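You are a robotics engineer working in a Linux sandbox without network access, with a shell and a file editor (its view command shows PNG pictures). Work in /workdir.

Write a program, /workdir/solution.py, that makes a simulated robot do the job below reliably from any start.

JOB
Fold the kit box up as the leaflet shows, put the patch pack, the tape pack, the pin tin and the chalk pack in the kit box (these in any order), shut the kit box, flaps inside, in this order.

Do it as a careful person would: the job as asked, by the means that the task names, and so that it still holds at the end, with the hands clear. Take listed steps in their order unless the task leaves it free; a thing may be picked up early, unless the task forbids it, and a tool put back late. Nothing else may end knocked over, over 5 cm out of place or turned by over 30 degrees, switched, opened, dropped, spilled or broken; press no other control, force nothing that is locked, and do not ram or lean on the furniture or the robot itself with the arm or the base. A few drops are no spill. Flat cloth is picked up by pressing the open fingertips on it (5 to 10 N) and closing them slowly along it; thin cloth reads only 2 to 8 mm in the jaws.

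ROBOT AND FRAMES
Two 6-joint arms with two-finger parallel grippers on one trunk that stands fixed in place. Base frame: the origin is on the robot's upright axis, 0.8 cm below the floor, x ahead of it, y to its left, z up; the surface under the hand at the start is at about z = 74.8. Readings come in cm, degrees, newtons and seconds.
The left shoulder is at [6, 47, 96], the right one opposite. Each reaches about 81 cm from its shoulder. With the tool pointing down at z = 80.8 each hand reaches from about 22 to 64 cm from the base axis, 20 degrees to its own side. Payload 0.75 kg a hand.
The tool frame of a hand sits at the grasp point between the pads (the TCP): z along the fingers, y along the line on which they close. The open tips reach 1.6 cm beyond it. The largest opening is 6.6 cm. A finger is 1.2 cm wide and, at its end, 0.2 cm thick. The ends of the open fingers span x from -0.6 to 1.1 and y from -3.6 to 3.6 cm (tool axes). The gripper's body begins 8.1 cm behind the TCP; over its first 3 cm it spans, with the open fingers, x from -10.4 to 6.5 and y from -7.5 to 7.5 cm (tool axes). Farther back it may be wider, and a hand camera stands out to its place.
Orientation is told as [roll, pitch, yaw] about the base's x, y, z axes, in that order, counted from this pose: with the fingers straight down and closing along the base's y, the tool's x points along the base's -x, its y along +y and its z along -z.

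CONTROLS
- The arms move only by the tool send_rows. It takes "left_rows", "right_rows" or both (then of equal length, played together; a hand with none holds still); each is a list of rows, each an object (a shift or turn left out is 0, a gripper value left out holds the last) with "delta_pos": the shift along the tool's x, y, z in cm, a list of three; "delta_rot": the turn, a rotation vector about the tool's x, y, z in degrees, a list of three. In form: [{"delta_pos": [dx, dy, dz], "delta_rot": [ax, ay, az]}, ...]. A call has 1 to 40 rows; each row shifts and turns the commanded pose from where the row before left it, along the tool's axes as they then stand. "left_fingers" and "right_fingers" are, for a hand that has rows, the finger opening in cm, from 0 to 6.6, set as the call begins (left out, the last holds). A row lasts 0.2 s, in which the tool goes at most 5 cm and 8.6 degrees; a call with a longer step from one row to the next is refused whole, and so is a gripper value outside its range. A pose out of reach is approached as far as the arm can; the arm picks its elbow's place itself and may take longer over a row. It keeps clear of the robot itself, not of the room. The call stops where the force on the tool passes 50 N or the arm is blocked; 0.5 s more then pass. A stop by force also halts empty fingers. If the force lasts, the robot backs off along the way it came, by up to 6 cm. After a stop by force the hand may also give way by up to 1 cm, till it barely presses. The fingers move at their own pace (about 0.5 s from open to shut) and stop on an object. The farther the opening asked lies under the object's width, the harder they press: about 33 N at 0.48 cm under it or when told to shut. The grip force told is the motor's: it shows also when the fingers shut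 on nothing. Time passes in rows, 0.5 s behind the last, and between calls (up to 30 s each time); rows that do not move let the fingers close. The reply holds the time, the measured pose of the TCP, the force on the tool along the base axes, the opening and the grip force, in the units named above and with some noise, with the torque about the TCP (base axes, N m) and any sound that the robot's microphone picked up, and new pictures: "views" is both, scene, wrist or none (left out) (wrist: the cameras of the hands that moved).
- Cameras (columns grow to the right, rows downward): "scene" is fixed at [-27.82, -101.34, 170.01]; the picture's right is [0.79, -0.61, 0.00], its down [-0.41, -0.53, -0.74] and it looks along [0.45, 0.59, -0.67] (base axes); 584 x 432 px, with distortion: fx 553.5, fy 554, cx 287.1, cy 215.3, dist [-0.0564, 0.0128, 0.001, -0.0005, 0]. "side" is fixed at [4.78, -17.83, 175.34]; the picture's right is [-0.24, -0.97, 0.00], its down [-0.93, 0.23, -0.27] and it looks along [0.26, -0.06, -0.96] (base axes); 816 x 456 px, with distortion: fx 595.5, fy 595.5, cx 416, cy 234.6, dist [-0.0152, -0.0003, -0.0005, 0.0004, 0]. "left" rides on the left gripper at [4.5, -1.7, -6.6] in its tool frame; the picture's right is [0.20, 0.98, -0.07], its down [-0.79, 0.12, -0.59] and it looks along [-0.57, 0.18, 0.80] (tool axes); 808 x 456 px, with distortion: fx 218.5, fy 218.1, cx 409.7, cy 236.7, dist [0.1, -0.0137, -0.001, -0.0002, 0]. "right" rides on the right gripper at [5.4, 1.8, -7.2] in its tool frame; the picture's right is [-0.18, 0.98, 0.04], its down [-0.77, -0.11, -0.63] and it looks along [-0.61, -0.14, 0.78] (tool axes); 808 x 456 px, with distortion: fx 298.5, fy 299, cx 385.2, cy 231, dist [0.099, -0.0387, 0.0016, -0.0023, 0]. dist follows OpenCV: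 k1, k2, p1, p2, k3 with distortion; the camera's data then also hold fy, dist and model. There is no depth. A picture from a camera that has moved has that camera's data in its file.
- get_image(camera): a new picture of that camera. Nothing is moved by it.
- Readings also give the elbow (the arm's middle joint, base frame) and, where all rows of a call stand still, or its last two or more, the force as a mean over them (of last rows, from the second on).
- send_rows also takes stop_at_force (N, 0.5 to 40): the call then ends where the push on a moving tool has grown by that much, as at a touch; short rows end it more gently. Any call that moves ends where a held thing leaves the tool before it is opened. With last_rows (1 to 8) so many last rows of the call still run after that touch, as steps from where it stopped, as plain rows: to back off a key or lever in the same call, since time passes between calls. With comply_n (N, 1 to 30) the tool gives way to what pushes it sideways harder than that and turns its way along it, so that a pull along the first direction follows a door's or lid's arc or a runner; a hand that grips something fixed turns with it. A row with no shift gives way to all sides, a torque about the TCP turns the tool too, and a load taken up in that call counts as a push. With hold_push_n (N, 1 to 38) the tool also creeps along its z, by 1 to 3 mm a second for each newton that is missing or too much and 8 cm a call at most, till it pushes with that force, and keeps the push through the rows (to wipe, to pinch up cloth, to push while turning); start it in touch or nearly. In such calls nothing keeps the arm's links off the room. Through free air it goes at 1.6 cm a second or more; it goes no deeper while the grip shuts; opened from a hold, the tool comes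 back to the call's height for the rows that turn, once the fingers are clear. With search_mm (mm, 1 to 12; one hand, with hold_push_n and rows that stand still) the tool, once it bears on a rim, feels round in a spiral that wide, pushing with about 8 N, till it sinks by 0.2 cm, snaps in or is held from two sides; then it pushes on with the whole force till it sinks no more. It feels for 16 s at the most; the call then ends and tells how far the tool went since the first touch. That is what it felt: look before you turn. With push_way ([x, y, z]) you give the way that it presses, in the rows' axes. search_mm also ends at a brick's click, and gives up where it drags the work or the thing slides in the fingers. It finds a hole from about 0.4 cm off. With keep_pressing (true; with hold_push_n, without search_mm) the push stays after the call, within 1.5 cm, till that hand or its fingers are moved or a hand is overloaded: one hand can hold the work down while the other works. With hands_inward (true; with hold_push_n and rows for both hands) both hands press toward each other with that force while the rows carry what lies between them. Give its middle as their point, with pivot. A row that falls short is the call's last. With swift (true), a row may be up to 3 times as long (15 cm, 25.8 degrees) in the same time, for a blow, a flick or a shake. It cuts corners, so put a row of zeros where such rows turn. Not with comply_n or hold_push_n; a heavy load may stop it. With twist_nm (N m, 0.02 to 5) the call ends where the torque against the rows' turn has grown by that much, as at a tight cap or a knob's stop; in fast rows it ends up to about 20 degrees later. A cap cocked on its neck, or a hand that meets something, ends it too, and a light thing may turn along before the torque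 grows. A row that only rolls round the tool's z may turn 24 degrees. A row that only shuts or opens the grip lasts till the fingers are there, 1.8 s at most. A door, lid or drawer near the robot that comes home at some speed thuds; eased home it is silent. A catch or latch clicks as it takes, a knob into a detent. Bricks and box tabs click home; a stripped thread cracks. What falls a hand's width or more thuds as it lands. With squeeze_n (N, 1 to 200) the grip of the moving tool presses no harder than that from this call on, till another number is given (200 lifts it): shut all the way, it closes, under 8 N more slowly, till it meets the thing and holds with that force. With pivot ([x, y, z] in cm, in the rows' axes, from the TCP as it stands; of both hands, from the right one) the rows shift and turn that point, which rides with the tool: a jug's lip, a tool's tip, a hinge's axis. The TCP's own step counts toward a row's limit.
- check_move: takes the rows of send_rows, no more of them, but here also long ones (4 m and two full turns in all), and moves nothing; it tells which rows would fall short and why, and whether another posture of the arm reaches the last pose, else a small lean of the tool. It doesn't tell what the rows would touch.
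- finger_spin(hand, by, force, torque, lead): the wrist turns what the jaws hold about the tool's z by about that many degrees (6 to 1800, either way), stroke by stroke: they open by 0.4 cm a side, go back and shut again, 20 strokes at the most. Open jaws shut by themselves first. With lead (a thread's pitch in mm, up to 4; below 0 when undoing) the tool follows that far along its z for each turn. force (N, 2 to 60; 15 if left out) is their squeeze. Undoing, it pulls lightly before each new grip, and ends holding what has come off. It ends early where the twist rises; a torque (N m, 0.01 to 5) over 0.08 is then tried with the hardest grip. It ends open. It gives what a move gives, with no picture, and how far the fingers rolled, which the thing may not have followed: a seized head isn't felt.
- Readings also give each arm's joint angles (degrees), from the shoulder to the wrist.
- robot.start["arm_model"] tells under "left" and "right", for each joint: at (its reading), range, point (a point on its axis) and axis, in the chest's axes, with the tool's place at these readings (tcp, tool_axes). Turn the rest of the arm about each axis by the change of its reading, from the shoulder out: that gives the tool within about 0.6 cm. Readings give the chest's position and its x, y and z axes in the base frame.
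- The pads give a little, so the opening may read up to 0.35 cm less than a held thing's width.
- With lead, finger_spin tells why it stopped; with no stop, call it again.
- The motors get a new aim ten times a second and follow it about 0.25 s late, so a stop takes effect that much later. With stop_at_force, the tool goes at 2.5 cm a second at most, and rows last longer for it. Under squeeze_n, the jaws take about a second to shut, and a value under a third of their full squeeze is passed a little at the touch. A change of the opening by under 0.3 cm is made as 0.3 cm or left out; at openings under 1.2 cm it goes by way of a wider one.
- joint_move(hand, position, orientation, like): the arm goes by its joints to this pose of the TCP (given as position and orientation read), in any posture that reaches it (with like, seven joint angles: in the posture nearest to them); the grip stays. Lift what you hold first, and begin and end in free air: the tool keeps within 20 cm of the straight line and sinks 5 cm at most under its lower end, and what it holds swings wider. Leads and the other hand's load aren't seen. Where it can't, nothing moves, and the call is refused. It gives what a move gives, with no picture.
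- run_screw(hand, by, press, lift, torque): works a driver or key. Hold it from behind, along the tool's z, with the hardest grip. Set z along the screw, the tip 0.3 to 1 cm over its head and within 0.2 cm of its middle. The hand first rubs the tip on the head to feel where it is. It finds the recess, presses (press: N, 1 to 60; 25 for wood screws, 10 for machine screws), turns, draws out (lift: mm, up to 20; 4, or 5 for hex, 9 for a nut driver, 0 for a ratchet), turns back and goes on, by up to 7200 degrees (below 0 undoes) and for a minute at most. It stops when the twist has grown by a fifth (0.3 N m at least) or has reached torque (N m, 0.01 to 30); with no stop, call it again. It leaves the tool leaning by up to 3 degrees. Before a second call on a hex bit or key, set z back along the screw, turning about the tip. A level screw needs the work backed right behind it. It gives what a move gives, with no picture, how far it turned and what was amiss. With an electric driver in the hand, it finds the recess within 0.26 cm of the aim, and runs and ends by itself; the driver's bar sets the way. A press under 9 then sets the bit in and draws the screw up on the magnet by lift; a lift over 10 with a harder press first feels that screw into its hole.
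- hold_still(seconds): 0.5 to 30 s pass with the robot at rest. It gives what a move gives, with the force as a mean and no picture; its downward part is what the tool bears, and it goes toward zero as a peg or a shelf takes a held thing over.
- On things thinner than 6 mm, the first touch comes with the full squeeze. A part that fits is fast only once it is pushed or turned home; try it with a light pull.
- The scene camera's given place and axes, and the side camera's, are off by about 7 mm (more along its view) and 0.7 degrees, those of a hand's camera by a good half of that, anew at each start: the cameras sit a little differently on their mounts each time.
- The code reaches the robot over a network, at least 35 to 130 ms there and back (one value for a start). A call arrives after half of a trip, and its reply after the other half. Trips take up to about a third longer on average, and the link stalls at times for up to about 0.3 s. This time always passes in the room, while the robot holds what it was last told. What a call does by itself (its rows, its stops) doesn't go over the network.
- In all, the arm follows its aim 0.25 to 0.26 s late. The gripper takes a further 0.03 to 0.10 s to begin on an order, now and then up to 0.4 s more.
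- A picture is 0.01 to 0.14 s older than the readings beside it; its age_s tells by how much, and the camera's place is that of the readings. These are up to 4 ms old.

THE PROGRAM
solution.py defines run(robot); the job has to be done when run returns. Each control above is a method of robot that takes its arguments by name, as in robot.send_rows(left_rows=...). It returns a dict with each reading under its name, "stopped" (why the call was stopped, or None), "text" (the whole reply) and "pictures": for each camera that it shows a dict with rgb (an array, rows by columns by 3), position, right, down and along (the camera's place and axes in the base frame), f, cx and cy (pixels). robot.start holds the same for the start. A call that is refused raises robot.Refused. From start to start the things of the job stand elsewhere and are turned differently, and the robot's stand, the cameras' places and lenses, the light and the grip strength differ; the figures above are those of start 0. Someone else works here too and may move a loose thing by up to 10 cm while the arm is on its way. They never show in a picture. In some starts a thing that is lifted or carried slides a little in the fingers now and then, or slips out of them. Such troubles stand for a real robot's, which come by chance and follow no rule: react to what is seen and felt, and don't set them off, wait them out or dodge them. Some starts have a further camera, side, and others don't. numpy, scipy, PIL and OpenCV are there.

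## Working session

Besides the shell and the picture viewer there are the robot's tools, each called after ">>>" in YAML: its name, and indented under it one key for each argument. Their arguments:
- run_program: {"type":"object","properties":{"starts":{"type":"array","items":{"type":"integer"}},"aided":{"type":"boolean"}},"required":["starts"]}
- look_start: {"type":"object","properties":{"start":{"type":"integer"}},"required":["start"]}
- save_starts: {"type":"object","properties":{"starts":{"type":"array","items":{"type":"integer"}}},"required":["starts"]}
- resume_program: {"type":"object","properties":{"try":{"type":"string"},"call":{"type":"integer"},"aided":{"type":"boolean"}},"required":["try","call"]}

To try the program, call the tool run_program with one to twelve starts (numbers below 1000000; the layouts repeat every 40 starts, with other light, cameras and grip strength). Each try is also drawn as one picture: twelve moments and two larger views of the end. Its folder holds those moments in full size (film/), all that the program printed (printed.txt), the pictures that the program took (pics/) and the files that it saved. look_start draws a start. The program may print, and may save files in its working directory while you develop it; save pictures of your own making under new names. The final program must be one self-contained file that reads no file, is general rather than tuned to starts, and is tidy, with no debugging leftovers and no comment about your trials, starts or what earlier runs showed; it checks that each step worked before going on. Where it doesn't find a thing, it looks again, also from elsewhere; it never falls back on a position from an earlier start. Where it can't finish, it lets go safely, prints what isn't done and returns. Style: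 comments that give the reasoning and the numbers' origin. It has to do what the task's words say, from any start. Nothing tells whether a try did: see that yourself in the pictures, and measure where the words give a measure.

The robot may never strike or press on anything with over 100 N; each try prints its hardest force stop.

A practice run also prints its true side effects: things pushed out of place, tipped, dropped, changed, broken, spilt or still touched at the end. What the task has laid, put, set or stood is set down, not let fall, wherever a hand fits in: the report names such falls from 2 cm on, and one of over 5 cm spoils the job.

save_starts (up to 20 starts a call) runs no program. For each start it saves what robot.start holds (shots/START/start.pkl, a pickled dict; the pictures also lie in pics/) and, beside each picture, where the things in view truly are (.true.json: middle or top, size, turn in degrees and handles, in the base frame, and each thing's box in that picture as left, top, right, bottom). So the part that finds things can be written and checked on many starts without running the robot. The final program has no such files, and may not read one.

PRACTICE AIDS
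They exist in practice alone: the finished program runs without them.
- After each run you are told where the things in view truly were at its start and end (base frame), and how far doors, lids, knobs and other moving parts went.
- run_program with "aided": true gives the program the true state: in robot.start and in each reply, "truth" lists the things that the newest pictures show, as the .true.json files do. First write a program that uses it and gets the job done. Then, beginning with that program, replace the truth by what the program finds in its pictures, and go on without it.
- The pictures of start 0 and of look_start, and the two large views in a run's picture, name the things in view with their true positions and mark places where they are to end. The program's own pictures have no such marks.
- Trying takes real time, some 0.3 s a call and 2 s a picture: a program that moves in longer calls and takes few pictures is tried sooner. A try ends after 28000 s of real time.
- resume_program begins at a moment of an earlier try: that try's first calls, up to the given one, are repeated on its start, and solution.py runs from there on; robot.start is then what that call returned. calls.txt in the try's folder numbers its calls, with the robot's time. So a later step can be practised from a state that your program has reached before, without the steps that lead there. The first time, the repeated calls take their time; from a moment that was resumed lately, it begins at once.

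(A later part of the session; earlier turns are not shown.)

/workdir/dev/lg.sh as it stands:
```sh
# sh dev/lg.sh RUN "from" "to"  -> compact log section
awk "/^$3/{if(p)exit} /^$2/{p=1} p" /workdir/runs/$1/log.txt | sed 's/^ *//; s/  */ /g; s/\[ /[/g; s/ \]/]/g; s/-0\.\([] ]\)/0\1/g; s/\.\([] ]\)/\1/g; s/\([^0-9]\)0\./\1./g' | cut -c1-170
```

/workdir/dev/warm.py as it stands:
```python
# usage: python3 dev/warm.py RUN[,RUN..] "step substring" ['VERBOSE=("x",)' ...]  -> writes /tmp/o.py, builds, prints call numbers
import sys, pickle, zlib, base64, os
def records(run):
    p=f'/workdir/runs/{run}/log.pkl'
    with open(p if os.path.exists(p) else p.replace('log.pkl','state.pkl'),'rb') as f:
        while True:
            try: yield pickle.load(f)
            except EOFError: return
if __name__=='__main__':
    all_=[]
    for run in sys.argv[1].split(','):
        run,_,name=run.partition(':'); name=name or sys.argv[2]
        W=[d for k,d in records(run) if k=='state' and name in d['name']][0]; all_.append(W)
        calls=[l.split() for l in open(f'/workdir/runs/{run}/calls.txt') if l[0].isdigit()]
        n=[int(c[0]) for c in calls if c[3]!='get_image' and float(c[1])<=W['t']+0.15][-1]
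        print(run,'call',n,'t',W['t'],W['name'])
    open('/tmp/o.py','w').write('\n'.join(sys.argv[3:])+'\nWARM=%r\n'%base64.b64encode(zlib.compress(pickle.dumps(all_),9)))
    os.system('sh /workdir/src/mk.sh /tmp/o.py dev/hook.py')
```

```bash
cd /workdir && ls runs/098_start136 runs/098_start136/film; grep -n "def find_things" -B75 -A60 src/p4.py
```

```text
runs/098_start136:
calls.txt
film
film.png
log.pkl
log.txt
pics
printed.txt
solution.py
state.pkl

runs/098_start136/film:
00_0s.png
01_60s.png
02_124s.png
03_253s.png
04_397s.png
05_622s.png
06_910s.png
07_1125s.png
08_1391s.png
09_1810s.png
10_2234s.png
11_2696s.png
170-    """The share of the outline that has bare mat on its inner side; a true fit has under 3 percent."""
171-    bare = in_view = 0
172-    for view in views:
173-        _, points, outward = silhouette(view, box)
174-        pixels = view.pixels(carried_by(box.pose(), points - 0.5 * outward))
175-        bare += sample(np.uint8(view.marks["mat"]), pixels).sum()
176-        in_view += sample(view.clear, pixels).sum()
177-    return bare / max(in_view, 60)
178-
179-
180-def track(views, box, scans, reach):
181-    """Find the box's place, then the best of each scan's combinations of angles, and refit them all."""
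182-    creases = [name for scan in scans for name in scan]
183-    creases += [name for name in PANELS if hangs_on(name, ["back"]) and box.angles[name] > 15 and name not in creases]
184-    search_place(views, box, reach, 3 + 3 * reach, [name for scan in scans for name in scan if np.ptp(scan[name]) > 45])
185-    for scan in scans:
186-        scores, expected = {}, np.array([box.angles[name] for name in scan])
187-        for angles in product(*scan.values()):   # a hidden panel keeps the angle that is expected
188-            box.angles.update(zip(scan, angles))
189-            scores[angles] = sum(agreement(view, box) for view in views) - 0.03 * np.abs(angles - expected).sum()
190-        box.angles.update(zip(scan, max(scores, key=scores.get)))
191-    return refit(views, box, creases) - 2 * max(0, mat_inside(views, box) - 0.03)
192-
193-
194-# ---------------------------------------------------------------- finding the things, mapping the table
195-
196-# Usual length and width; each varies by some percent. All four are about 2 cm high.
197-SIZES = {"patch pack": (5.5, 5.5), "tape pack": (7.8, 3.9), "chalk pack": (5.2, 3.8), "pin tin": (4.7, 4.7)}
198-TIN_LABEL = 0.72   # diameter of the label over that of the tin
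199-MAP_LOW, MAP_HIGH = np.array([0, -85]), np.array([90, 65])
200-
201-
202-class Thing(namedtuple("Thing", "middle heading length width")):
203-    """A pack or the tin as it lies: the middle of its underside, and the way of its length."""
204-
205-    @property
206-    def radius(self):
207-        return np.hypot(self.length, self.width) / 2
208-
209-    def cloud(self):
210-        local = np.array(list(product(np.linspace(-0.5, 0.5, 8), np.linspace(-0.5, 0.5, 6), (0.2, 1.8))))
211-        return carried_by((self.middle, turn(UP, self.heading)), local * (self.length, self.width, 1))
212-
213-
214-def map_grid(cell, height):
215-    x, y = np.meshgrid(*(np.arange(low, high, cell) for low, high in zip(MAP_LOW, MAP_HIGH)), indexing="ij")
216-    return np.dstack([x, y, np.full_like(x, height, float)])
217-
218-
219-def votes(views, names, cell, heights):
220-    """For each mark and map cell, the share of the views that show it there at all heights.
221-
222-    Steep views count most. Where no view reaches, the share is 0.
223-    """
224-    grids = [np.float32(map_grid(cell, height)) for height in heights]
225-    marked, seen = dict.fromkeys(names, 0.0), 0.03
226-    for view in views:
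227-        pixels = [np.float32(view.pixels(grid)) for grid in grids]
228-        sight = np.float32(view.pose()[0]) - grids[0]
229-        weight = (sight[..., 2] / norm(sight)) ** 4 * np.all([sample(view.clear, p) for p in pixels], axis=0)
230-        seen = seen + weight
231-        for name in names:
232-            marked[name] += weight * np.all([sample(np.uint8(view.marks[name]), p) for p in pixels], axis=0)
233-    return {name: marked[name] / seen for name in names}
234-
235-
236-def blobs(mask, cell):
237-    """Map points of each blob in a mask, and of each pair of them: a label parts a pack in two."""
238-    labels, _ = ndimage.label(ndimage.binary_opening(ndimage.binary_closing(mask)))
239-    parts = [np.float32(MAP_LOW + (np.argwhere(labels[window] == number) + [w.start for w in window]) * cell)
240-             for number, window in enumerate(ndimage.find_objects(labels), start=1)]
241-    parts = [part for part in parts if len(part) * cell ** 2 > 1.5]
242-    return parts + [np.vstack(pair) for pair in combinations(parts, 2) if norm(pair[0][0] - pair[1][0]) < 9]
243-
244-
245:def find_things(views, expected, level, walls, within, cell=0.2):
246-    """For each name in `expected`, the blob of its colour that is most like it and nearest.
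247-
248-    A spot belongs to a pack's footprint where its colour shows both near the bottom and
249-    at the top, which takes the side faces out of slanting views. Card in the shade can be
250-    as orange as the chalk pack, but nothing lies where the box has its `walls`.
251-    """
252-    shares = votes(views, list(product(list(SIZES)[:3], range(3))), cell, [level + 1.8, level + 0.6])
253-    shares.update(votes(views, [("pin tin", 0), ("pin tin", 1), "mat"], cell, [level + 2.1]))
254-    circle = about(2, np.linspace(0, 2 * np.pi, 24, endpoint=False))[:, :2, 0]
255-    candidates, found = [], {}
256-    for name in expected:
257-        (length, width), tin = SIZES[name], name == "pin tin"
258-        for mark, points in [(m, blob) for m in range(3 - tin) for blob in blobs(shares[name, m] > 0.5, cell)]:
259-            middle, sides, heading = cv2.minAreaRect(points)
260-            filled = cv2.contourArea(cv2.convexHull(points)) / np.prod(sides)
261-            long, short = (np.sort(sides)[::-1] + cell / 2) / (TIN_LABEL if tin else 1)
262-            thing = Thing(np.append(middle, level), heading + 90 * (sides[0] < sides[1]), long, short)
263-            away = norm(thing.middle - expected[name])
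264-            # Round a pack there is the mat, and round the label the tin, which is just as green.
265-            ring = (middle + circle * (2.1 if tin else thing.radius + 0.7) - MAP_LOW) / cell
266-            not_green = 1 - ndimage.map_coordinates(shares["mat"], ring.T, order=1).mean()
267-            cost = (1.2 * (abs(np.log(long / length)) + abs(np.log(short / width))) + 0.05 * (mark != 1)
268-                    + 2 * abs(filled - (0.82 if tin else 0.93)) + not_green * (0.8 if tin else 0.2)
269-                    + min(away / 70, 0.6) + 2 - norm(walls - middle).min(initial=2))
270-            if cost < 1 and away < within:
271-                candidates.append((cost, name, thing))
272-    for _, name, thing in sorted(candidates, key=lambda candidate: candidate[0]):
273-        if name not in found and all(norm(thing.middle - taken.middle) > 2.5 for taken in found.values()):
274-            found[name] = thing
275-    return found
276-
277-
278-def platform_gap(points):
279-    """Distance to the slab that carries the arms, made 2 cm higher.
280-
281-    The robot keeps its command clear of it, and that of a pressing hand lies 2 cm below the hand.
282-    """
283-    (front, _, bottom), (_, _, top) = PLATFORM_EDGES
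284-    ahead, off_level = points[..., 0] - front, np.maximum(bottom - points[..., 2], points[..., 2] - top - 2)
285-    return np.where((ahead > 0) & (off_level > 0), np.hypot(ahead, off_level), np.maximum(ahead, off_level))
286-
287-
288-class Room:
289-    """The table's outline, and the distance to whatever stands on it besides the job's things."""
290-
291-    def __init__(self, views, box, things):
292-        self.table = box.table
293-        ground = map_grid(1, box.table)
294-        share = votes(views, ["mat"], 0.5, [box.table])["mat"]
295-        share = ndimage.minimum_filter(ndimage.median_filter(share, 3), 2)[::2, ::2]
296-        from_above = first_card_hit(box.angles, UP * 999, box.to_box(ground).reshape(-1, 3))
297-        taken = np.isfinite(from_above).reshape(share.shape)
298-        for points in [carried_by(box.pose(), card_cloud(box.angles))] + [t.cloud() for t in things]:
299-            taken |= cKDTree(points).query(ground)[0] < 1.7
300-        labels, _ = ndimage.label(ndimage.binary_opening((share > 0.5) | taken, iterations=2))
301-        open_mat = (labels == np.bincount(labels[taken]).argmax()) & ~taken
302-
303-        # The table's edges and the leaflet's foot all run the same two ways.
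304-        slope = np.gradient(ndimage.gaussian_filter(np.maximum(share, taken), 1.5))
305-        telling = ~ndimage.binary_dilation(taken, iterations=3) & (ground[..., 0] > 22)
```

```bash
cd /workdir && grep -n "^class WingsIn" -A330 src/p6.py
```

```text
386:class WingsIn(Step):
387-    """Turn the springy wings in and lower the lid till the side walls hold them.
388-
389-    The left hand leads the lid by the near wing. A lid that leans back would only push the box
390-    along, so the right hand holds the box till the lid is over it. Then its jaws straddle the
391-    lid's far crease: one finger presses that wing in, and the other backs the lid, which would
392-    else turn away with the whole box when the left hand twists the near wing in.
393-    """
394-    name, stays = "bringing the lid's wings inside", "left"   # smooth wings would slide out again
395-    peak, result = {"back": 85, "lid": 19}, {"back": 88, "lid": 54, "far wing": 86, "near wing": 86}
396-    sprung = {"back": 45, "lid": 25, "far wing": 68, "near wing": 63}
397-    scans = [{"back": range(24, 91, 6), "lid": np.arange(0, 92, 1.5)},
398-             {"tuck": range(0, 112, 4)}, {"far wing": range(40, 92, 4)}, {"near wing": range(40, 92, 4)}]
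399-    # The back wall's angle, the lid's, how far the box is dragged, and the left hand's slant.
400-    # The wings pass the back ears only if the drag keeps the back wall upright, and they meet the
401-    # side walls at 129 degrees. The left hand lies as flat as the front wall lets its camera:
402-    # at a slant under 40 degrees, the tuck flap's corner would bar the inner finger's way in.
403-    OVER = 85, 104, 0, 52
404-    DOWN = np.array([OVER, (90, 117, 1, 49), (90, 130, 1.5, 39), (90, 137, 2, 32), (90, 143, 2, 26)])
405-    STRADDLE = 5.2
406-
407-    @staticmethod
408-    def leading(wing, back, total, drag, slant):
409-        """With its camera down, the hand turns the fingers' straighter edge to the tuck flap."""
410-        return shifted(on_wing(-1, -1, back, total, wing, slant, out=4.05, at=9.4), EY * drag)
411-
412-    def straddling(self, axes, x, back, total, drag, _):
413-        """The outer fingertip 2.7 cm down the wing; the inner one is then just off the lid at any of its angles."""
414-        inwards = -axes[:, 1] * np.sign(axes[0, 1])
415-        return on_lid(back, total, 10.3, 2.7, x) + EY * drag + inwards * self.STRADDLE / 2, axes
416-
417-    def roles(self, angles):
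418-        leads, presses = [], []
419-        for slant in (65, 80):
420-            start = angles["back"], angles["back"] + angles["lid"], 0, slant
421-            stages = (60, *start), (60, *self.OVER), (104, *self.OVER), (104, *self.DOWN[-1])
422-            leads.append(Part("left", slant, [self.leading(*stage) for stage in stages], 3))
423-        for tilt, roll in product((0, 8, 14), (35, 215)):
424-            axes = turn(EX, tilt) @ turn(EY, 30) @ slanted(0, roll)
425-            poses = [(np.array(tip), axes) for tip in ((4.5, 7.6, WALL + CARD + 0.1), (13.2, 3.5, 10))]
426-            poses += [self.straddling(axes, x, 85, 104, -4, 0) for x in (15.4, 10.3)]   # behind a lid that lags
427-            presses.append(Part("right", axes, poses + [self.straddling(axes, 11.5, *self.DOWN[-1])], self.STRADDLE))
428-        return [presses, leads]
429-
430-    def shortfall(self, scene):
431-        return max((72, 125) - scene.box.lid_angles())
432-
433-    def run(self, job, press, lead):
434-        box, drive = job.box, job.drive
435-        on_rim, *round_the_wing, _ = press.poses
436-        near, (back, total) = np.clip(box.angles["near wing"], 52, 68), box.lid_angles()
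437-        grip = self.leading(near, back, total, 0, np.interp(total, (47, self.OVER[1]), (lead.choice, self.OVER[3])))
438-        straight = back, back + 3, 0, lead.choice   # a lid that has kept a bend would let the back wall sink
439-        swing = [self.leading(near, *stage) for stage in np.linspace(straight, self.OVER, 8)]
440-
441-        def together(stage, wing, newtons):
442-            """Returns by how much the hands are held back; the creases are viscous, and need the pause."""
443-            outwards = box.pose()[1] @ EX
444-            drive.arms["right"].force = -outwards * newtons
445-            drive.move_both({"left": [box.to_world(self.leading(wing, *stage))],
446-                             "right": [box.to_world(self.straddling(press.choice, 8.4, *stage))]},
447-                            step=0.5, degrees=3, still=3)
448-            held_out = (drive.at("right")[0] - drive.aim("right")[0]) @ outwards
449-            return drive.held_up("left") + drive.held_up("right") + 2 * max(0, held_out)
450-
451-        def lower(stage, wing, newtons):
452-            """At the last stages the tuck flap's corner bears on the inner finger, so the pinch has to slip."""
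453-            lag = together(stage, wing, newtons)
454-            if lag > 1 and stage[3] < 40:
455-                drive.move("left", squeeze_n=7)
456-                lag = together(stage, wing, newtons)
457-            return lag < 2.2
458-
459-        job.press("right", on_rim, 0, 22)
460-        job.approach("left", shifted(grip, -grip[1][:, 2] * 4.5), 4, height=3)
461-        job.pinch("left", grip, 18)
462-        job.move("left", *swing, step=0.7)
463-        drive.rise("right", 3)
464-        astride = self.straddling(press.choice, 10.3, 85, 104, -0.5, 0)
465-        job.move("right", *round_the_wing, astride, fingers=self.STRADDLE, step=1.5)
466-        together(self.OVER, 78, 2)
467-        for squeeze in ((100, 4), (107, 5.5)):   # side walls that lean in let a wing pass only if it is past square
468-            inside = all(lower(stage, *squeeze) for stage in self.DOWN)
469-            box.place = drifted(box.place, Shut.drift)
470-            together(self.DOWN[-1 if inside else 0] * (1, 1, 0, 1), 90, 0)
471-            if inside:
472-                drive.move("right", shifted(drive.aim("right"), box.pose()[1] @ (3.5, -0.5, 0.8)))
473-                return
474-        together(self.OVER, near, 0)
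475-        job.move("right", *round_the_wing[:0:-1])
476-        job.move("left", *swing[:4:-1], step=0.7)   # let go up there, the lid would fling the box round
477-        raise Setback("a wing stands on its side wall")
478-
479-
480-class Shut(Step):
481-    """Lower the lid while the left hand steers the tuck flap past the front wall, and press it home."""
482-    name, slant, drift = "shutting the lid", 55, 2
483-    result = peak = {"back": 89, "lid": 91}
484-    scans, sprung = WingsIn.scans[:1], WingsIn.sprung
485-
486-    @staticmethod
487-    def on_top(axes, total):
488-        return on_lid(90, total, 9, -0.2), axes
489-
490-    @staticmethod
491-    def on_tuck(axes, total, tuck):
492-        """Half a finger's thickness makes 12 degrees at the middle of the flap."""
493-        return on_lid(90, total, 15.35 + 2.45 * cos(tuck - 12), 2.45 * sin(tuck - 12)), axes
494-
495-    def roles(self, angles):
496-        tops = [slanted(tilt, roll) for tilt, roll in product((20, 35), (0, 70, 110, 180, 250, 290))]
497-        tucks = [turn(UP, swing) @ slanted(-55, roll) for swing, roll in product((0, 20, 35), (180, 0))]
498-        return [[Part("right", axes, [self.on_top(axes, total) for total in (130, 182)], 0) for axes in tops],
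499-                [Part("left", axes, [shifted(self.on_tuck(axes, 157, 50), EY * 3), self.on_tuck(axes, 168, 114)], 0)
500-                 for axes in tucks]]
501-
502-    def shortfall(self, scene):
503-        return 177 - scene.box.lid_angles()[1]
504-
505-    def run(self, job, top, tuck):
506-        drive, start = job.drive, job.box.lid_angles()[1]
507-        if start < 125:
508-            raise Undone("the wings have slid out")
509-        if "left" in job.pilot.at_work:   # nobody has moved what that hand is holding
510-            job.doubted = job.box.place
511-        job.approach("right", self.on_top(top.choice, start - 8), 0, height=4)
512-        job.move("right", self.on_top(top.choice, start - 8), self.on_top(top.choice, start + 3), step=0.5)
513-        if "left" in job.pilot.at_work:
514-            loose = shifted(drive.aim("left"), job.box.pose()[1] @ EX * -0.6)   # the inner finger has no room to open
515-            drive.move("left", loose, fingers=1.5, still=2)
516-            drive.move("left", shifted(loose, -loose[1][:, 2] * 7), step=1)
517-            drive.rise("left", 2, backing=2)   # well ahead of the flap, before it goes across
518-        if start < 168:   # from 163 degrees on, the flap's edge is below the wall's top
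519-            for total in ((start + 157) / 2, 157):
520-                job.move("right", self.on_top(top.choice, total), step=0.5)
521-                if drive.held_up("right") > 0.9:
522-                    raise Setback("a wing stands on its side wall")
523-            job.box.angles.update(back=90, lid=67)
524-            job.approach("left", tuck.poses[0], 0, height=3)
525-            job.move("left", *[self.on_tuck(tuck.choice, 157, angle) for angle in (50, 80, 114)], step=0.5)
526-            drive.move_both({"left": [job.box.to_world(self.on_tuck(tuck.choice, 168, 114))],
527-                             "right": [job.box.to_world(self.on_top(top.choice, 168))]}, step=0.4)
528-            if drive.held_up("right") > 0.5:
529-                raise Setback("the tuck flap stands on the front wall")
530-            job.move("left", shifted(self.on_tuck(tuck.choice, 168, 114), EY * 5 + UP * 5))
531-        job.move("right", *[self.on_top(top.choice, total) for total in (168, 174, 180, 184)], step=0.3)
532-        drive.keep_push("right", 10)
533-        drive.move("right")
534-        drive.wait(12)
535-
536-
```

```bash
cd /workdir && sh dev/lg.sh 098_start136 bringing shutting | cut -c1-250 | tail -42; ls runs/098_start136/pics | tail -16; python3 dev/pk2.py 098_start136 2300 2460 3 1 16
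```

```text
moving the box to [38.0, -6.0, -37.5]
m r [8.8 -.1 3.3] e[.1 -.1 0] F[1 0 1] w3.55/0 t.2 B[.6 -.4 .1] y-1 t0 tin2.3
m r [8.7 -.1 3.1] e[0 -.1 -.2] F[0 -5 1] w.20/24 t.1 B[.6 -.4 .1] y-1 t0 tin2.2
m r [8.7 0 3.1] e[0 0 -.2] F[0 4 10] w.20/23 t.1 B[.6 -.3 .1] y-1 t0 tin2.3
m r [8.7 -.1 3.1] e[0 -.1 -.2] F[-1 -2 2] w2.18/0 t.0 B[.6 -.3 .1] y-1 t0 tin2.3
m r [8.7 0 9.2] e[0 0 .2] F[0 0 -2] w2.18/0 t.1 B[.6 -.3 .1] y-1 t0 tin2.3
[2226] look .54 [38 -5.8 -37.6] d[0 .2 -.1] | B[.7 -.4 .1] y-1 t0 tin2.3
m r [4.8 7.5 6.2] e[.3 -.1 -.2] F[1 1 2] w.00/22 t-14.9 B[.7 -.4 .1] y-1 t0 tin2.3
m r [4.6 7.6 5.9] e[.1 0 .2] F[0 -4 4] w.00/21 t-15.0 B[.6 -.4 .1] y-1 t0 tin2.2
m r [4.6 7.5 5.7] e[.1 -.1 0] F[0 -2 16] w.00/22 t-15.1 B[.6 -.4 .1] y-1 t0 tin2.3
m r [4.6 7.5 5.7] e[.1 -.1 0] F[-1 -5 22] w.00/21 t-15.0 B[.6 -.4 .1] y-1 t0 tin2.3
m l [-11 -12.1 19.4] e[-.2 -.1 -.1] F[-4 2 1] w3.90/0 t10.6 B[.6 -.4 .1] y-1 t0 tin2.3
m l [-9.5 -14.1 12.7] e[-.1 0 -.1] F[-3 2 0] w3.90/0 t10.8 B[.6 -.4 .1] y-1 t0 tin2.3
m l [-9.3 -14.2 12.8] e[0 0 0] F[-4 3 0] w.20/27 t10.9 nw=67 B[.6 -.3 .1] y-1 t0 tin2.2
m l [-9.4 -3.7 13.4] e[0 -.2 .2] F[-1 -1 3] w.20/20 t-4.3 li=39 nw=61 B[1.6 2.1 .1] y-8 t0 tin2.3
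m r [4.4 7.6 9] e[-.1 0 .3] F[0 1 -2] w.00/21 t-15.1 B[1.6 2.1 .1] y-8 t0 tin2.3
m r [8.6 -5.9 15.4] e[.1 -.2 0] F[-1 -4 0] w5.19/0 t-15.0 ba=57 fw=66 nw=64 B[1.1 2.8 .1] y-4 t0 tin2.0
m l [-9 -3.6 13.3] e[-.1 -.2 .1] F[-6 2 3] w.20/20 t-2.5 r [6.8 -5.3 15.5] e[.2 -.1 .1] F[5 5 1] w5.23/1 t-15.1 fw=86 nw=78 B[.3 3 .1] y0 t0 tin2.0
m l [-8 -3.8 13.2] e[-.4 -.4 .1] F[-8 0 3] w.20/19 t1.9 r [6.2 -5.2 15.5] e[-.3 0 .1] F[5 5 0] w5.23/0 t-15.0 fw=93 nw=101 B[.1 2.8 .1] y0 t0 tin2.0
m l [-8.1 -1.1 12] e[-.4 -.8 .2] F[-8 -1 5] w.20/20 t4.7 r [6 -1.9 14] e[-.5 -.1 -.1] F[0 -4 0] w5.23/1 t-15.4 ba=62 li=51 B[0 3.1 .1] y0 t0 tin2.0
m l [-7.8 .9 10.6] e[-.2 -.6 .8] F[-5 0 7] w.20/19 t6.6 r [6.2 .4 12.4] e[-.4 .1 .1] F[1 -4 3] w5.26/2 t-15.0 li=57 fbe=112 fw=96 nbe=104 B[.2 3.5 .1] y1 t0 tin2.0
m l [-7.3 1.8 10.3] e[.2 -.7 1.6] F[-5 1 15] w.20/19 t8.7 r [6.1 1.5 11.6] e[-.4 0 .4] F[1 -5 4] w5.26/1 t-14.9 fs=91 fbe=131 fw=102 ns=91 nbe=121 nw=105 B[.4 4.2 .1] y3 
m l [-7.3 1.8 9.9] e[.3 -.6 1.2] F[-1 0 11] w.23/7 t8.9 B[.4 4.2 .1] y3 t0 tin3.8
m l [-7.3 1.9 9.9] e[.3 -.6 1.1] F[-1 -2 10] w.23/7 t8.9 r [6 1.5 11.4] e[-.5 0 .3] F[1 -4 2] w5.23/1 t-15.0 nbe=124 B[.4 4.2 .1] y3 t0 tin3.8
m l [-7.1 2.4 9.7] e[.5 -.4 2] F[-2 1 19] w.23/7 t9.0 r [6.2 2.4 11.3] e[-.3 .4 1.1] F[4 -6 11] w5.26/2 t-14.5 fbe=141 nbe=133 B[.5 4.7 .1] y5 t0 tin4.5
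m l [-7.1 2.4 9.7] e[.5 -.4 2] F[-3 2 19] w.23/7 t9.0 B[.5 4.7 .1] y5 t0 tin4.5
m l [-7.1 2.5 9.6] e[.5 -.3 1.9] F[-3 1 18] w.23/7 t9.0 r [6.2 2.4 11.2] e[-.3 .4 1] F[1 -4 9] w5.26/2 t-14.6 fbe=144 B[.5 4.7 .1] y5 t0 tin4.6
m l [-8.3 -3.4 12.9] e[-.1 -.1 -.2] F[6 0 -4] w.23/8 t.0 r [7 -5.4 15.4] e[.4 -.2 -.1] F[4 6 -3] w5.23/0 t-15.1 ba=65 li=38 fbe=94 fw=79 nbe=92 nw=93 B[0 1.3 .4] y2 t2 ti
m l [-7.5 -4 13.1] e[-.3 -.5 -.1] F[-10 1 1] w.27/8 t4.0 r [6 -5.4 15.5] e[-.5 -.2 0] F[4 3 -2] w5.23/0 t-15.4 fw=93 nw=113 B[-.5 1.3 .4] y4 t2 tin4.8
m l [-7.7 -1.1 11.7] e[-.5 -.7 -.1] F[-10 0 3] w.27/8 t7.5 r [5.6 -1.8 14] e[-.9 0 0] F[1 -5 1] w5.23/1 t-15.5 ba=69 li=44 B[-.8 3.1 .1] y5 t0 tin4.8
m l [-7.7 .8 10] e[-.5 -.6 0] F[-3 1 3] w.27/8 t11.1 r [5.7 .4 12.3] e[-.9 0 0] F[1 -5 0] w5.23/1 t-15.6 li=54 B[-.5 3.2 .1] y5 t0 tin4.8
m l [-7.4 1.4 9.4] e[-.3 -1 .6] F[-1 -1 10] w.27/8 t13.6 r [5.6 1.5 11.2] e[-.9 0 .1] F[1 -5 2] w5.23/1 t-15.5 fw=96 B[-.3 3.2 .1] y5 t0 tin4.8
m l [-7.1 1.8 9.2] e[0 -.9 1.4] F[-1 0 17] w.27/9 t15.8 r [5.7 2.1 10.9] e[-.9 .2 .8] F[2 -7 7] w5.30/3 t-15.1 nw=116 B[-.1 3.4 .1] y5 t0 tin4.8
m l [-7.1 1.8 9.2] e[0 -.9 1.4] F[-2 0 17] w.27/8 t15.8 B[-.1 3.4 .1] y5 t0 tin4.8
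m l [-7.1 1.8 9.2] e[0 -.9 1.4] F[-1 -1 17] w.27/8 t15.8 r [5.7 2.1 10.9] e[-.9 .2 .8] F[2 -7 7] w5.30/3 t-15.1 B[-.1 3.4 .1] y5 t0 tin4.8
m l [-8.1 .8 7.9] e[.1 0 .2] F[4 0 -2] w.27/8 t.4 r [6.9 0 10.2] e[.4 0 0] F[0 0 0] w5.23/0 t-14.6 fw=86 nw=92 B[.6 1.1 .1] y2 t0 tin4.8
m r [10.2 -.7 10.8] e[.1 -.1 -.1] F[-3 -6 1] w5.19/0 t-14.9 nw=89 B[.8 .8 .1] y0 t0 tin4.7
m r [10.2 -.6 12.9] e[.1 -.1 -.1] F[0 1 -2] w5.19/0 t-15.0 B[.9 .7 .1] y0 t0 tin4.8
m r [-1 -3.7 25] e[-.1 0 .1] F[0 7 2] w6.59/0 t5.7 ba=83 B[.9 .7 .1] y0 t0 tin4.8
m r [10 -5.8 21.8] e[.1 0 .3] F[2 3 0] w6.59/0 t-30.8 B[.9 .7 .1] y0 t0 tin4.8
[2311] look .84 [41.3 -1.8 -35.6] d[.9 .9 1.9] ba=82(83) li=57(56) tu=82(82) fw=87(86) nw=87(89) | B[.7 -.5 .1] y-1 t0 tin4.8
[2311] look .71 [40.7 -2.7 -35.5] d[.2 -.1 2.1] ba=95(83) li=44(56) tu=82(82) fw=87(86) nw=73(89) | B[.7 .6 .1] y-1 t0 tin4.8
919_right.json
919_right.png
959_right.json
959_right.png
962_right.json
962_right.png
963_side.json
963_side.png
966_right.json
966_right.png
992_right.json
992_right.png
995_right.json
995_right.png
996_side.json
996_side.png
[2301.0, 2302.7, 2306.9, 2311.7, 2311.8, 2318.4, 2329.1, 2332.2, 2333.5, 2335.6, 2337.3, 2338.4, 2339.7, 2343.4, 2347.2, 2349.5, 2350.8, 2353.9, 2354.8, 2367.5, 2369.2, 2370.9, 2380.0, 2386.4, 2406.9, 2407.8, 2408.7, 2416.8, 2420.5, 2422.8, 2424.1, 2427.2, 2428.1, 2440.8, 2442.5, 2444.2, 2453.5, 2459.7]
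```

View /workdir/pics/m.png

```text
read_image /workdir/pics/m.png failed: ret.returncode=1, ret.stderr=b'convert: the picture is 1200x5200 pixels; each side may be at most 4096\n'
```

```bash
cd /workdir && python3 dev/pk2.py 098_start136 2300 2345 4 1 14
```

```text
[2301.0, 2302.7, 2306.9, 2311.7, 2311.8, 2318.4, 2329.1, 2332.2, 2333.5, 2335.6, 2337.3, 2338.4, 2339.7, 2343.4]
```

View /workdir/pics/m.png

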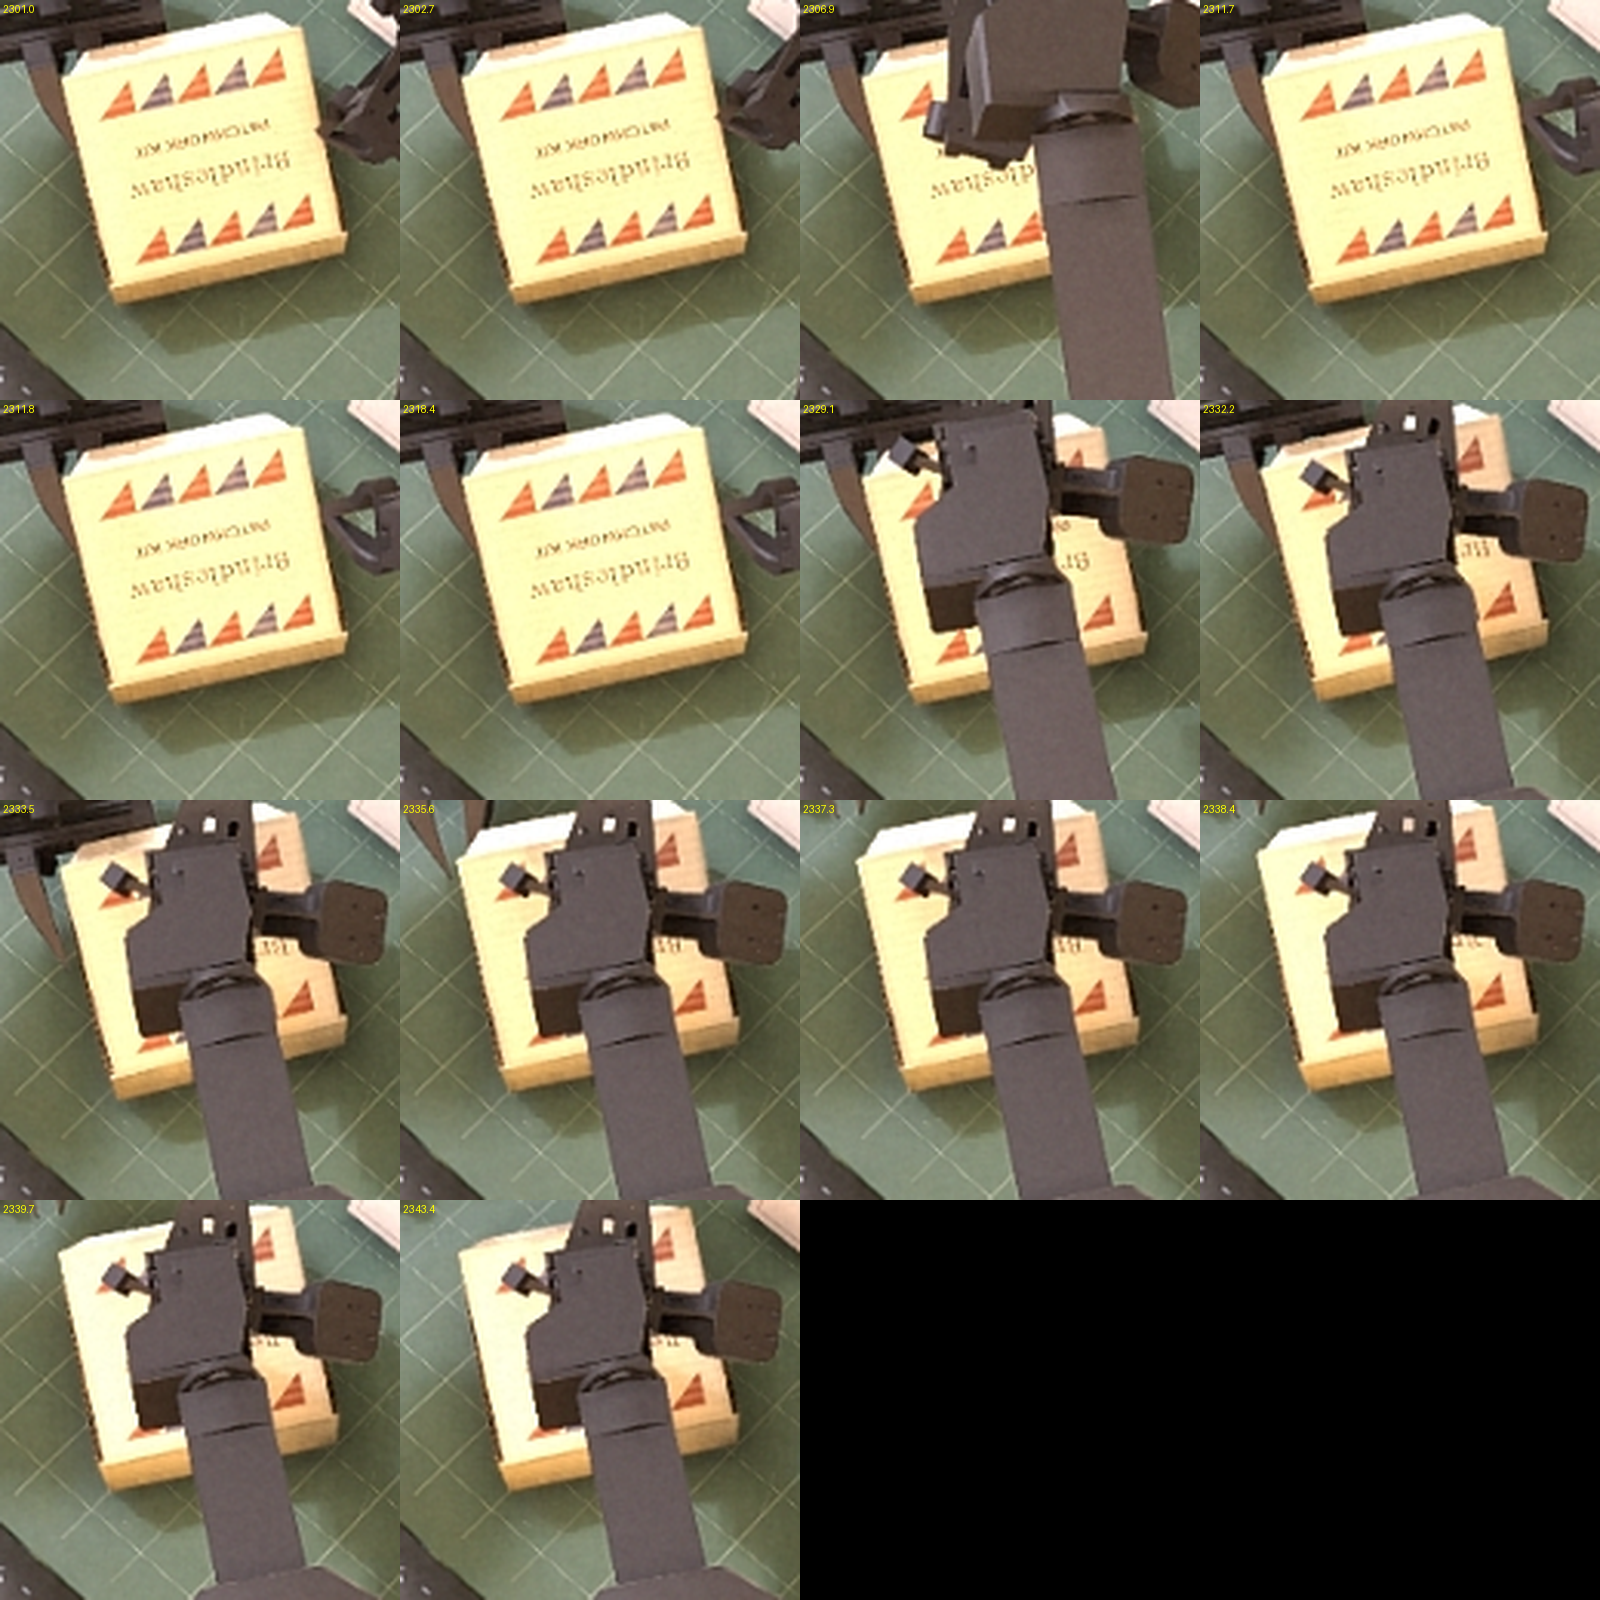

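```bash
cd /workdir && grep -n "MAP_HIGH\|MAP_LOW" src/p*.py | cut -c1-170; sed -n 303,345p src/p4.py; grep -n "tin" dev/hook.py | cut -c1-220
```

```text
src/p4.py:199:MAP_LOW, MAP_HIGH = np.array([0, -85]), np.array([90, 65])
src/p4.py:215:    x, y = np.meshgrid(*(np.arange(low, high, cell) for low, high in zip(MAP_LOW, MAP_HIGH)), indexing="ij")
src/p4.py:239:    parts = [np.float32(MAP_LOW + (np.argwhere(labels[window] == number) + [w.start for w in window]) * cell)
src/p4.py:265:            ring = (middle + circle * (2.1 if tin else thing.radius + 0.7) - MAP_LOW) / cell
src/p4.py:331:        cells = np.moveaxis(points - np.append(MAP_LOW, self.table), -1, 0)
        # The table's edges and the leaflet's foot all run the same two ways.
        slope = np.gradient(ndimage.gaussian_filter(np.maximum(share, taken), 1.5))
        telling = ~ndimage.binary_dilation(taken, iterations=3) & (ground[..., 0] > 22)
        self.axes = turn(UP, np.angle(np.sum(telling * (slope[0] + 1j * slope[1]) ** 4), deg=True) / 4)[:, :2]
        along = ground[open_mat] @ self.axes
        self.low, self.high = np.percentile(along, [0.2, 99.8], axis=0)

        blocked = (share < 0.35) & ~taken & (self.inside(ground) > 2.5) & (ground[..., 0] > 20)
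        behind_things = ndimage.binary_dilation(taken, iterations=2)   # mat that they merely hide
        labels, count = ndimage.label(blocked & (~behind_things | ndimage.binary_opening(blocked, np.ones((3, 3)))))
        behind_box = box.to_world((np.zeros(3), np.eye(3)))[0] + self.axes[:, 0] * 30
        leaflet = np.bincount(labels[(labels > 0) & (norm(ground - behind_box) < 20)], minlength=1).argmax()
        solid = np.zeros(share.shape + (45,), bool)
        for number in range(1, count + 1):
            spot = labels == number
            if number == leaflet:   # 27 cm tall, leaning back by 36 degrees
                for z in range(28):
                    solid[..., z] |= ndimage.shift(spot, self.axes[:2, 0] * 0.7 * z, order=0)
            else:                   # its height is not seen: take it for as tall as it is broad
                solid[spot, :min(round(1.2 * np.sqrt(spot.sum())), 13)] = True
        self.distance = np.float32(ndimage.distance_transform_edt(~solid) - ndimage.distance_transform_edt(solid))

    def inside(self, points):
        """How far points lie inside the table's edges."""
        along = points @ self.axes
        return np.minimum(along - self.low, self.high - along).min(axis=-1)

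    def gap(self, points):
        cells = np.moveaxis(points - np.append(MAP_LOW, self.table), -1, 0)
        standing = ndimage.map_coordinates(self.distance, cells, order=1, mode="nearest") - 0.5
        return np.minimum(standing, platform_gap(points))


47:        if TRUTH['pin tin']['t'] == b['t']: s += ' tin%.1f' % ((TRUTH['pin tin']['centre'] - c) @ turn(UP, b['yaw'] - 180))[1]
```

```bash
cd /workdir && for r in runs/097_* runs/098_*; do b=$(basename $r); echo "== $b"; sh dev/lg.sh $b bringing shutting | grep -E "w5\.[0-9]+/|w\.2[0-9]/(1[5-9]|2[0-9]) t-?[0-9.]+ (ba|li)" | sed -E 's/ e\[[^]]*\]//g; s/ F\[[^]]*\]//g; s/ w[0-9.]+\/[0-9]+ t-?[0-9.]+//g; s/m l \[[^]]*\]//; s/r \[[^]]*\]//' | head -9 | tr '\n' '|' | cut -c1-640; echo; done
```

```text
== 097_start201
 li=14 B[-.3 0 .2] y-1 t0 tin2.0|m  ba=79 li=17 nw=59 B[-.3 .8 .3] y1 t0 tin1.9|  li=20 fw=95 nw=103 B[-.7 1.1 .3] y4 t0 tin1.7|  B[-.7 1.1 .2] y4 t0 tin1.8|  li=36 fw=99 B[-.4 1.5 .2] y5 t0 tin1.7|  li=40 fw=94 B[-.2 1.8 .2] y5 t0 tin1.8|  li=43 B[0 2.1 .2] y5 t0 tin1.7|  li=34 tu=91 fw=90 nw=88 B[.3 -2.4 1.2] y-1 t5 tin2.1|  fw=113 nw=101 B[.8 -2.1 1] y-3 t5 tin2.2|

== 097_start215
 li=13 nw=66 B[.4 .5 .3] y-1 t0 tin2.2|m  ba=84 B[.2 .8 .3] y0 t0 tin2.2|  fw=88 nw=80 B[.1 1 .3] y1 t0 tin2.0|  li=17 fw=91 nw=104 B[0 1.2 .3] y2 t0 tin2.0|  li=23 fw=94 B[0 1.5 .3] y3 t0 tin2.0|  li=36 fw=98 B[.2 1.8 .3] y3 t0 tin2.1|  li=40 B[.5 2.6 .3] y4 t0 tin2.1|  li=45 B[.5 2.7 .3] y4 t0 tin2.0|  fw=95 nw=92 B[.6 .6 .3] y2 t0 tin2.0|

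== 097_start219
 li=10 B[-.4 .1 .2] y0 t0 tin2.4|m  ba=87 B[-.6 .1 .2] y0 t0 tin2.4|  ba=84 li=15 fw=80 nw=80 B[-.7 .4 .2] y1 t0 tin2.2|  fw=94 nw=103 B[-.8 .4 .2] y2 t0 tin2.2|  li=24 B[-1 .7 .2] y3 t0 tin2.1|  li=38 B[-.9 .8 .2] y3 t0 tin2.2|  li=42 nbe=108 nw=100 B[-.9 .8 .2] y3 t0 tin2.2|  li=48 B[-.9 1 .2] y3 t0 tin2.2|  fw=97 nbe=101 nw=90 B[-.8 -.6 .2] y1 t0 tin2.2|

== 097_start220
 li=16 nw=66 B[0 0 .1] y0 t0 tin2.7|m  ba=84 B[.1 -.1 .1] y-1 t0 tin2.7|  fw=88 nw=78 B[-.1 0 .1] y0 t0 tin2.7|  li=19 fw=98 nw=100 B[-.2 .1 .1] y0 t0 tin2.6|  li=26 B[-.2 .3 .2] y1 t1 tin2.5|  li=39 B[-.2 .6 .2] y1 t0 tin2.6|  li=43 B[-.1 1.3 .1] y1 t0 tin2.6|  li=48 B[-.1 1.5 .1] y2 t0 tin2.5|  li=51 fw=90 nw=89 B[0 -.6 .1] y1 t0 tin2.6|

== 097_start224
 li=14 B[.1 0 .1] y-1 t0 tin2.4|m  ba=85 B[.3 -.3 .1] y-2 t0 tin2.5|  fw=87 nw=78 B[.1 0 .1] y0 t0 tin2.4|  li=18 fw=99 nw=100 B[-.1 .1 .2] y0 t0 tin2.4|  li=25 B[-.2 .4 .1] y1 t0 tin2.3|  li=38 B[-.2 .6 .2] y1 t0 tin2.3|  li=41 nbe=101 B[-.1 1.1 .1] y2 t0 tin2.3|  li=46 B[-.1 1.2 .1] y2 t0 tin2.3|  li=51 tu=90 fw=90 nw=90 B[-.1 -.8 .1] y1 t0 tin2.4|

== 097_start227
 li=14 B[-.1 .2 -.2] y-1 t0 tin2.5|m  ba=84 B[-.1 .3 -.2] y-1 t0 tin2.5|  fw=87 nw=78 B[-.1 .4 -.2] y0 t0 tin2.4|  li=18 fw=90 nw=101 B[-.3 .5 -.2] y0 t0 tin2.4|  li=24 fw=95 B[-.4 .8 -.2] y1 t0 tin2.4|  li=38 B[-.4 1.1 -.2] y2 t0 tin2.3|  li=41 B[0 2 -.2] y2 t0 tin2.5|  li=47 B[-.1 2.1 -.2] y3 t0 tin2.3|  fw=91 nw=89 B[0 0 -.2] y1 t0 tin2.4|

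== 097_start228
m  ba=82 li=16 fw=84 nw=50 B[1.5 -2.8 .3] y-19 t2 tin2.4|  fw=111 nw=63 B[1.4 -2.7 .4] y-19 t3 tin2.6|  ba=76 li=21 nw=87 B[1.3 -2.6 .6] y-18 t4 tin2.6|  li=28 tu=99 fw=108 nw=84 B[1.4 -2.8 1.1] y-19 t8 tin|  li=37 tu=102 fw=104 nw=79 B[1.6 -3.4 1.9] y-23 t13 tin2.6|  li=40 fw=98 B[1.5 -3.5 2.3] y-23 t16 tin2.5|  fw=89 B[1.6 -3.4 2.4] y-23 t16 tin2.5|  ri=87 in=92 nw=74 B[1.6 -5.3 2.5] y-23 t17 tin2.5|m  fw=84 B[1.7 -5.4 2.3] y-23 t16 tin2.5|

== 097_start229
 li=11 B[-.1 .3 0] y0 t0 tin2.2|m  ba=86 nw=68 B[-.3 .5 0] y1 t0 tin2.1|  li=14 fw=81 nw=80 B[-.5 .7 0] y2 t0 tin2.1|  ba=83 fw=92 nw=103 B[-.6 .8 .1] y3 t0 tin2.1|  li=22 B[-.7 1.3 0] y4 t0 tin2.2|  li=36 B[-.7 1.6 0] y4 t0 tin2.1|  li=40 B[-.2 2.1 0] y4 t0 tin2.1|  li=47 nw=100 B[-.1 2.3 0] y4 t0 tin2.1|  nw=90 B[-.1 .3 0] y3 t0 tin2.1|

== 097_start230
 li=15 B[.1 -.3 0] y-2 t0 tin2.2|m  ba=84 B[-.1 -.2 0] y0 t0 tin2.0|  fw=82 nw=80 B[-.3 0 0] y0 t0 tin2.1|  li=18 fw=96 nw=103 B[-.3 .2 0] y2 t0 tin2.0|  li=25 B[-.3 .4 0] y3 t0 tin1.9|  li=36 B[-.1 1.1 0] y3 t0 tin2.0|  li=41 B[.1 1.6 0] y3 t0 tin2.0|  li=46 B[.2 1.7 0] y3 t0 tin2.0|  nw=91 B[.3 -.3 0] y3 t0 tin2.0|

== 097_start231
 li=15 B[-.4 .1 -.2] y0 t0 tin2.2|m  ba=84 nw=69 B[-.5 .3 -.2] y2 t0 tin2.3|  fw=82 nw=82 B[-.9 .4 -.2] y4 t0 tin2.1|  fw=89 nw=105 B[-1.3 .2 -.2] y5 t0 tin2.1|  li=23 B[-1.2 1 -.2] y5 t0 tin2.2|  li=37 B[-.9 1.5 -.2] y5 t0 tin2.0|  li=43 fw=92 nw=103 B[-.7 2 -.2] y5 t0 tin1.9|  li=47 B[-.6 2.2 -.2] y4 t0 tin2.0|  fw=88 nw=92 B[-.3 .2 -.2] y3 t0 tin2.0|

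== 098_start125
 li=13 B[0 -.4 -.1] y0 t0 tin2.2|m  ba=90 B[0 -.4 -.1] y0 t0 tin2.2|  fw=86 nw=79 B[-.2 -.3 -.1] y0 t0 tin2.2|  ba=87 li=16 fw=93 nw=101 B[-.2 -.2 -.1] y1 t0 tin2.1|  li=26 B[-.5 .5 -.1] y1 t0 tin2.2|  li=39 B[-.5 .7 -.1] y1 t0 tin2.1|  li=44 B[-.3 1.4 -.1] y1 t0 tin2.2|  li=49 B[-.3 1.4 -.1] y1 t0 tin2.2|  fw=87 nw=91 B[-.4 -.5 .1] y0 t1 tin2.1|

== 098_start136
 li=19 B[.5 -.2 .1] y-1 t0 tin2.2|m  ba=83 tu=84 B[.8 -.5 .1] y-3 t0 tin2.2|  fw=82 nw=81 B[.1 .1 .1] y2 t0 tin2.2|  fw=89 nw=104 B[-.1 -.1 .1] y3 t0 tin2.3|  li=26 B[-.1 .4 .1] y3 t0 tin2.3|  li=39 B[.1 .9 .1] y2 t0 tin2.2|  li=42 fw=95 B[.4 1.5 .1] y2 t0 tin2.2|  B[.4 1.4 .1] y2 t0 tin2.3|  li=49 B[.3 1.7 .1] y2 t0 tin2.3|

== 098_start201
 li=14 B[-.1 .4 .2] y-2 t0 tin2.2|m  ba=78 B[-.1 .7 .2] y-1 t0 tin2.2|  ba=75 li=21 fw=90 nw=103 B[-.7 1.4 .3] y3 t0 tin2.1|  li=25 fw=94 B[-.7 1.4 .2] y3 t0 tin2.1|  li=36 fw=97 B[-.4 1.4 .2] y4 t0 tin2.1|  li=41 fw=92 B[-.3 1.7 .2] y4 t0 tin2.0|  B[-.1 1.6 .3] y4 t0 tin2.0|  li=49 B[-.2 1.6 .2] y3 t0 tin2.0|  nw=88 B[.1 -.4 .2] y2 t0 tin2.1|

== 098_start219
m  ba=88 tu=89 B[-.5 0 .1] y0 t0 tin2.2|  fw=78 nw=79 B[-.5 .1 .2] y1 t0 tin2.1|  ba=85 li=14 fw=97 nw=101 B[-.7 .3 .2] y2 t0 tin2.0|  li=24 B[-.9 .6 .2] y3 t1 tin2.1|  li=38 B[-.9 .7 .1] y4 t0 tin2.0|  li=41 fw=93 nbe=106 B[-.8 .9 .1] y4 t0 tin2.0|  B[-.8 .9 .1] y4 t0 tin2.0|  li=50 B[-.8 1 .1] y4 t0 tin1.9|  nbe=99 nw=90 B[-.8 -.9 .2] y3 t0 tin2.0|

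== 098_start228
 li=14 B[-.2 .2 -.1] y0 t0 tin2.1|m  ba=84 fw=63 B[-.2 .2 -.1] y0 t0 tin2.1|  li=17 fw=91 nw=80 B[-.5 .5 -.1] y2 t0 tin2.0|  nw=103 B[-.6 .6 0] y2 t0 tin2.0|  li=24 fw=95 B[-.8 .9 -.1] y3 t0 tin2.1|  li=38 B[-.8 1.2 -.1] y4 t0 tin1.9|  li=42 nbe=101 B[-.7 1.7 -.1] y4 t0 tin2.0|  B[-.6 1.8 -.1] y4 t0 tin1.9|  li=49 B[-.6 1.8 -.1] y4 t0 tin1.9|

== 098_start232
 li=14 B[-.3 -.2 -.1] y-1 t0 tin2.2|m  ba=83 B[-.2 -.1 -.1] y0 t0 tin2.3|  fw=78 nw=80 B[-.4 .2 -.1] y1 t0 tin2.1|  ba=80 li=19 fw=89 nw=103 B[-.6 .4 0] y2 t1 tin2.1|  li=23 fw=94 B[-.7 .4 -.1] y3 t0 tin2.1|  li=37 B[-.6 .8 -.1] y4 t0 tin1.9|  li=40 B[-.3 1.4 -.1] y4 t0 tin2.1|  B[-.3 1.3 -.1] y3 t0 tin2.1|  li=48 B[-.3 1.4 -.1] y3 t0 tin2.1|

== 098_start234

== 098_start235
 li=14 B[-.8 -.2 .1] y0 t0 tin2.2|m  ba=83 B[-.6 -.2 .1] y0 t0 tin2.2|  fw=87 nw=81 B[-1 .2 .1] y2 t0 tin2.0|  li=18 fw=94 nw=103 B[-1.1 .2 .2] y2 t0 tin2.0|  li=23 B[-1.2 .5 .1] y4 t0 tin2.0|  li=36 B[-1.2 .8 .1] y3 t0 tin2.0|  li=44 B[-1.2 1 .1] y3 t0 tin2.0|  li=47 B[-1.1 1.2 .1] y3 t0 tin2.0|  B[-1.1 1.2 .1] y3 t0 tin1.9|

== 098_start237
 li=13 B[-.6 .1 .1] y-1 t0 tin2.7|m  ba=84 B[-.2 .4 .1] y-1 t0 tin2.6|  fw=83 nw=80 B[-1 .5 .1] y2 t0 tin2.6|  li=16 fw=89 nw=103 B[-1.3 .5 .1] y3 t0 tin2.5|  li=21 fw=95 B[-1.1 1.1 .1] y4 t0 tin2.5|  li=35 B[-.8 1.4 .1] y3 t0 tin2.6|  li=42 B[-.7 1.9 .1] y3 t0 tin2.6|  li=45 B[-.5 2.1 .1] y3 t0 tin2.6|  B[-.5 2 .1] y3 t0 tin2.6|

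== 098_start239
 li=9 B[0 .4 .3] y0 t0 tin3.1|m  ba=87 fbe=89 B[.1 .6 .3] y0 t0 tin3.0|  fw=84 nw=79 B[-.1 .9 .3] y1 t0 tin3.0|  ba=84 li=15 nw=102 B[-.3 1 .4] y1 t1 tin3.1|  li=21 fbe=92 fw=91 B[-.6 1.7 .3] y4 t0 tin3.0|  li=35 B[-.5 2 .3] y4 t0 tin2.9|  li=42 B[-.4 2.3 .3] y3 t0 tin3.0|  B[-.4 2.5 .3] y3 t0 tin2.9|  B[-.2 2.4 .3] y2 t0 tin2.9|
```

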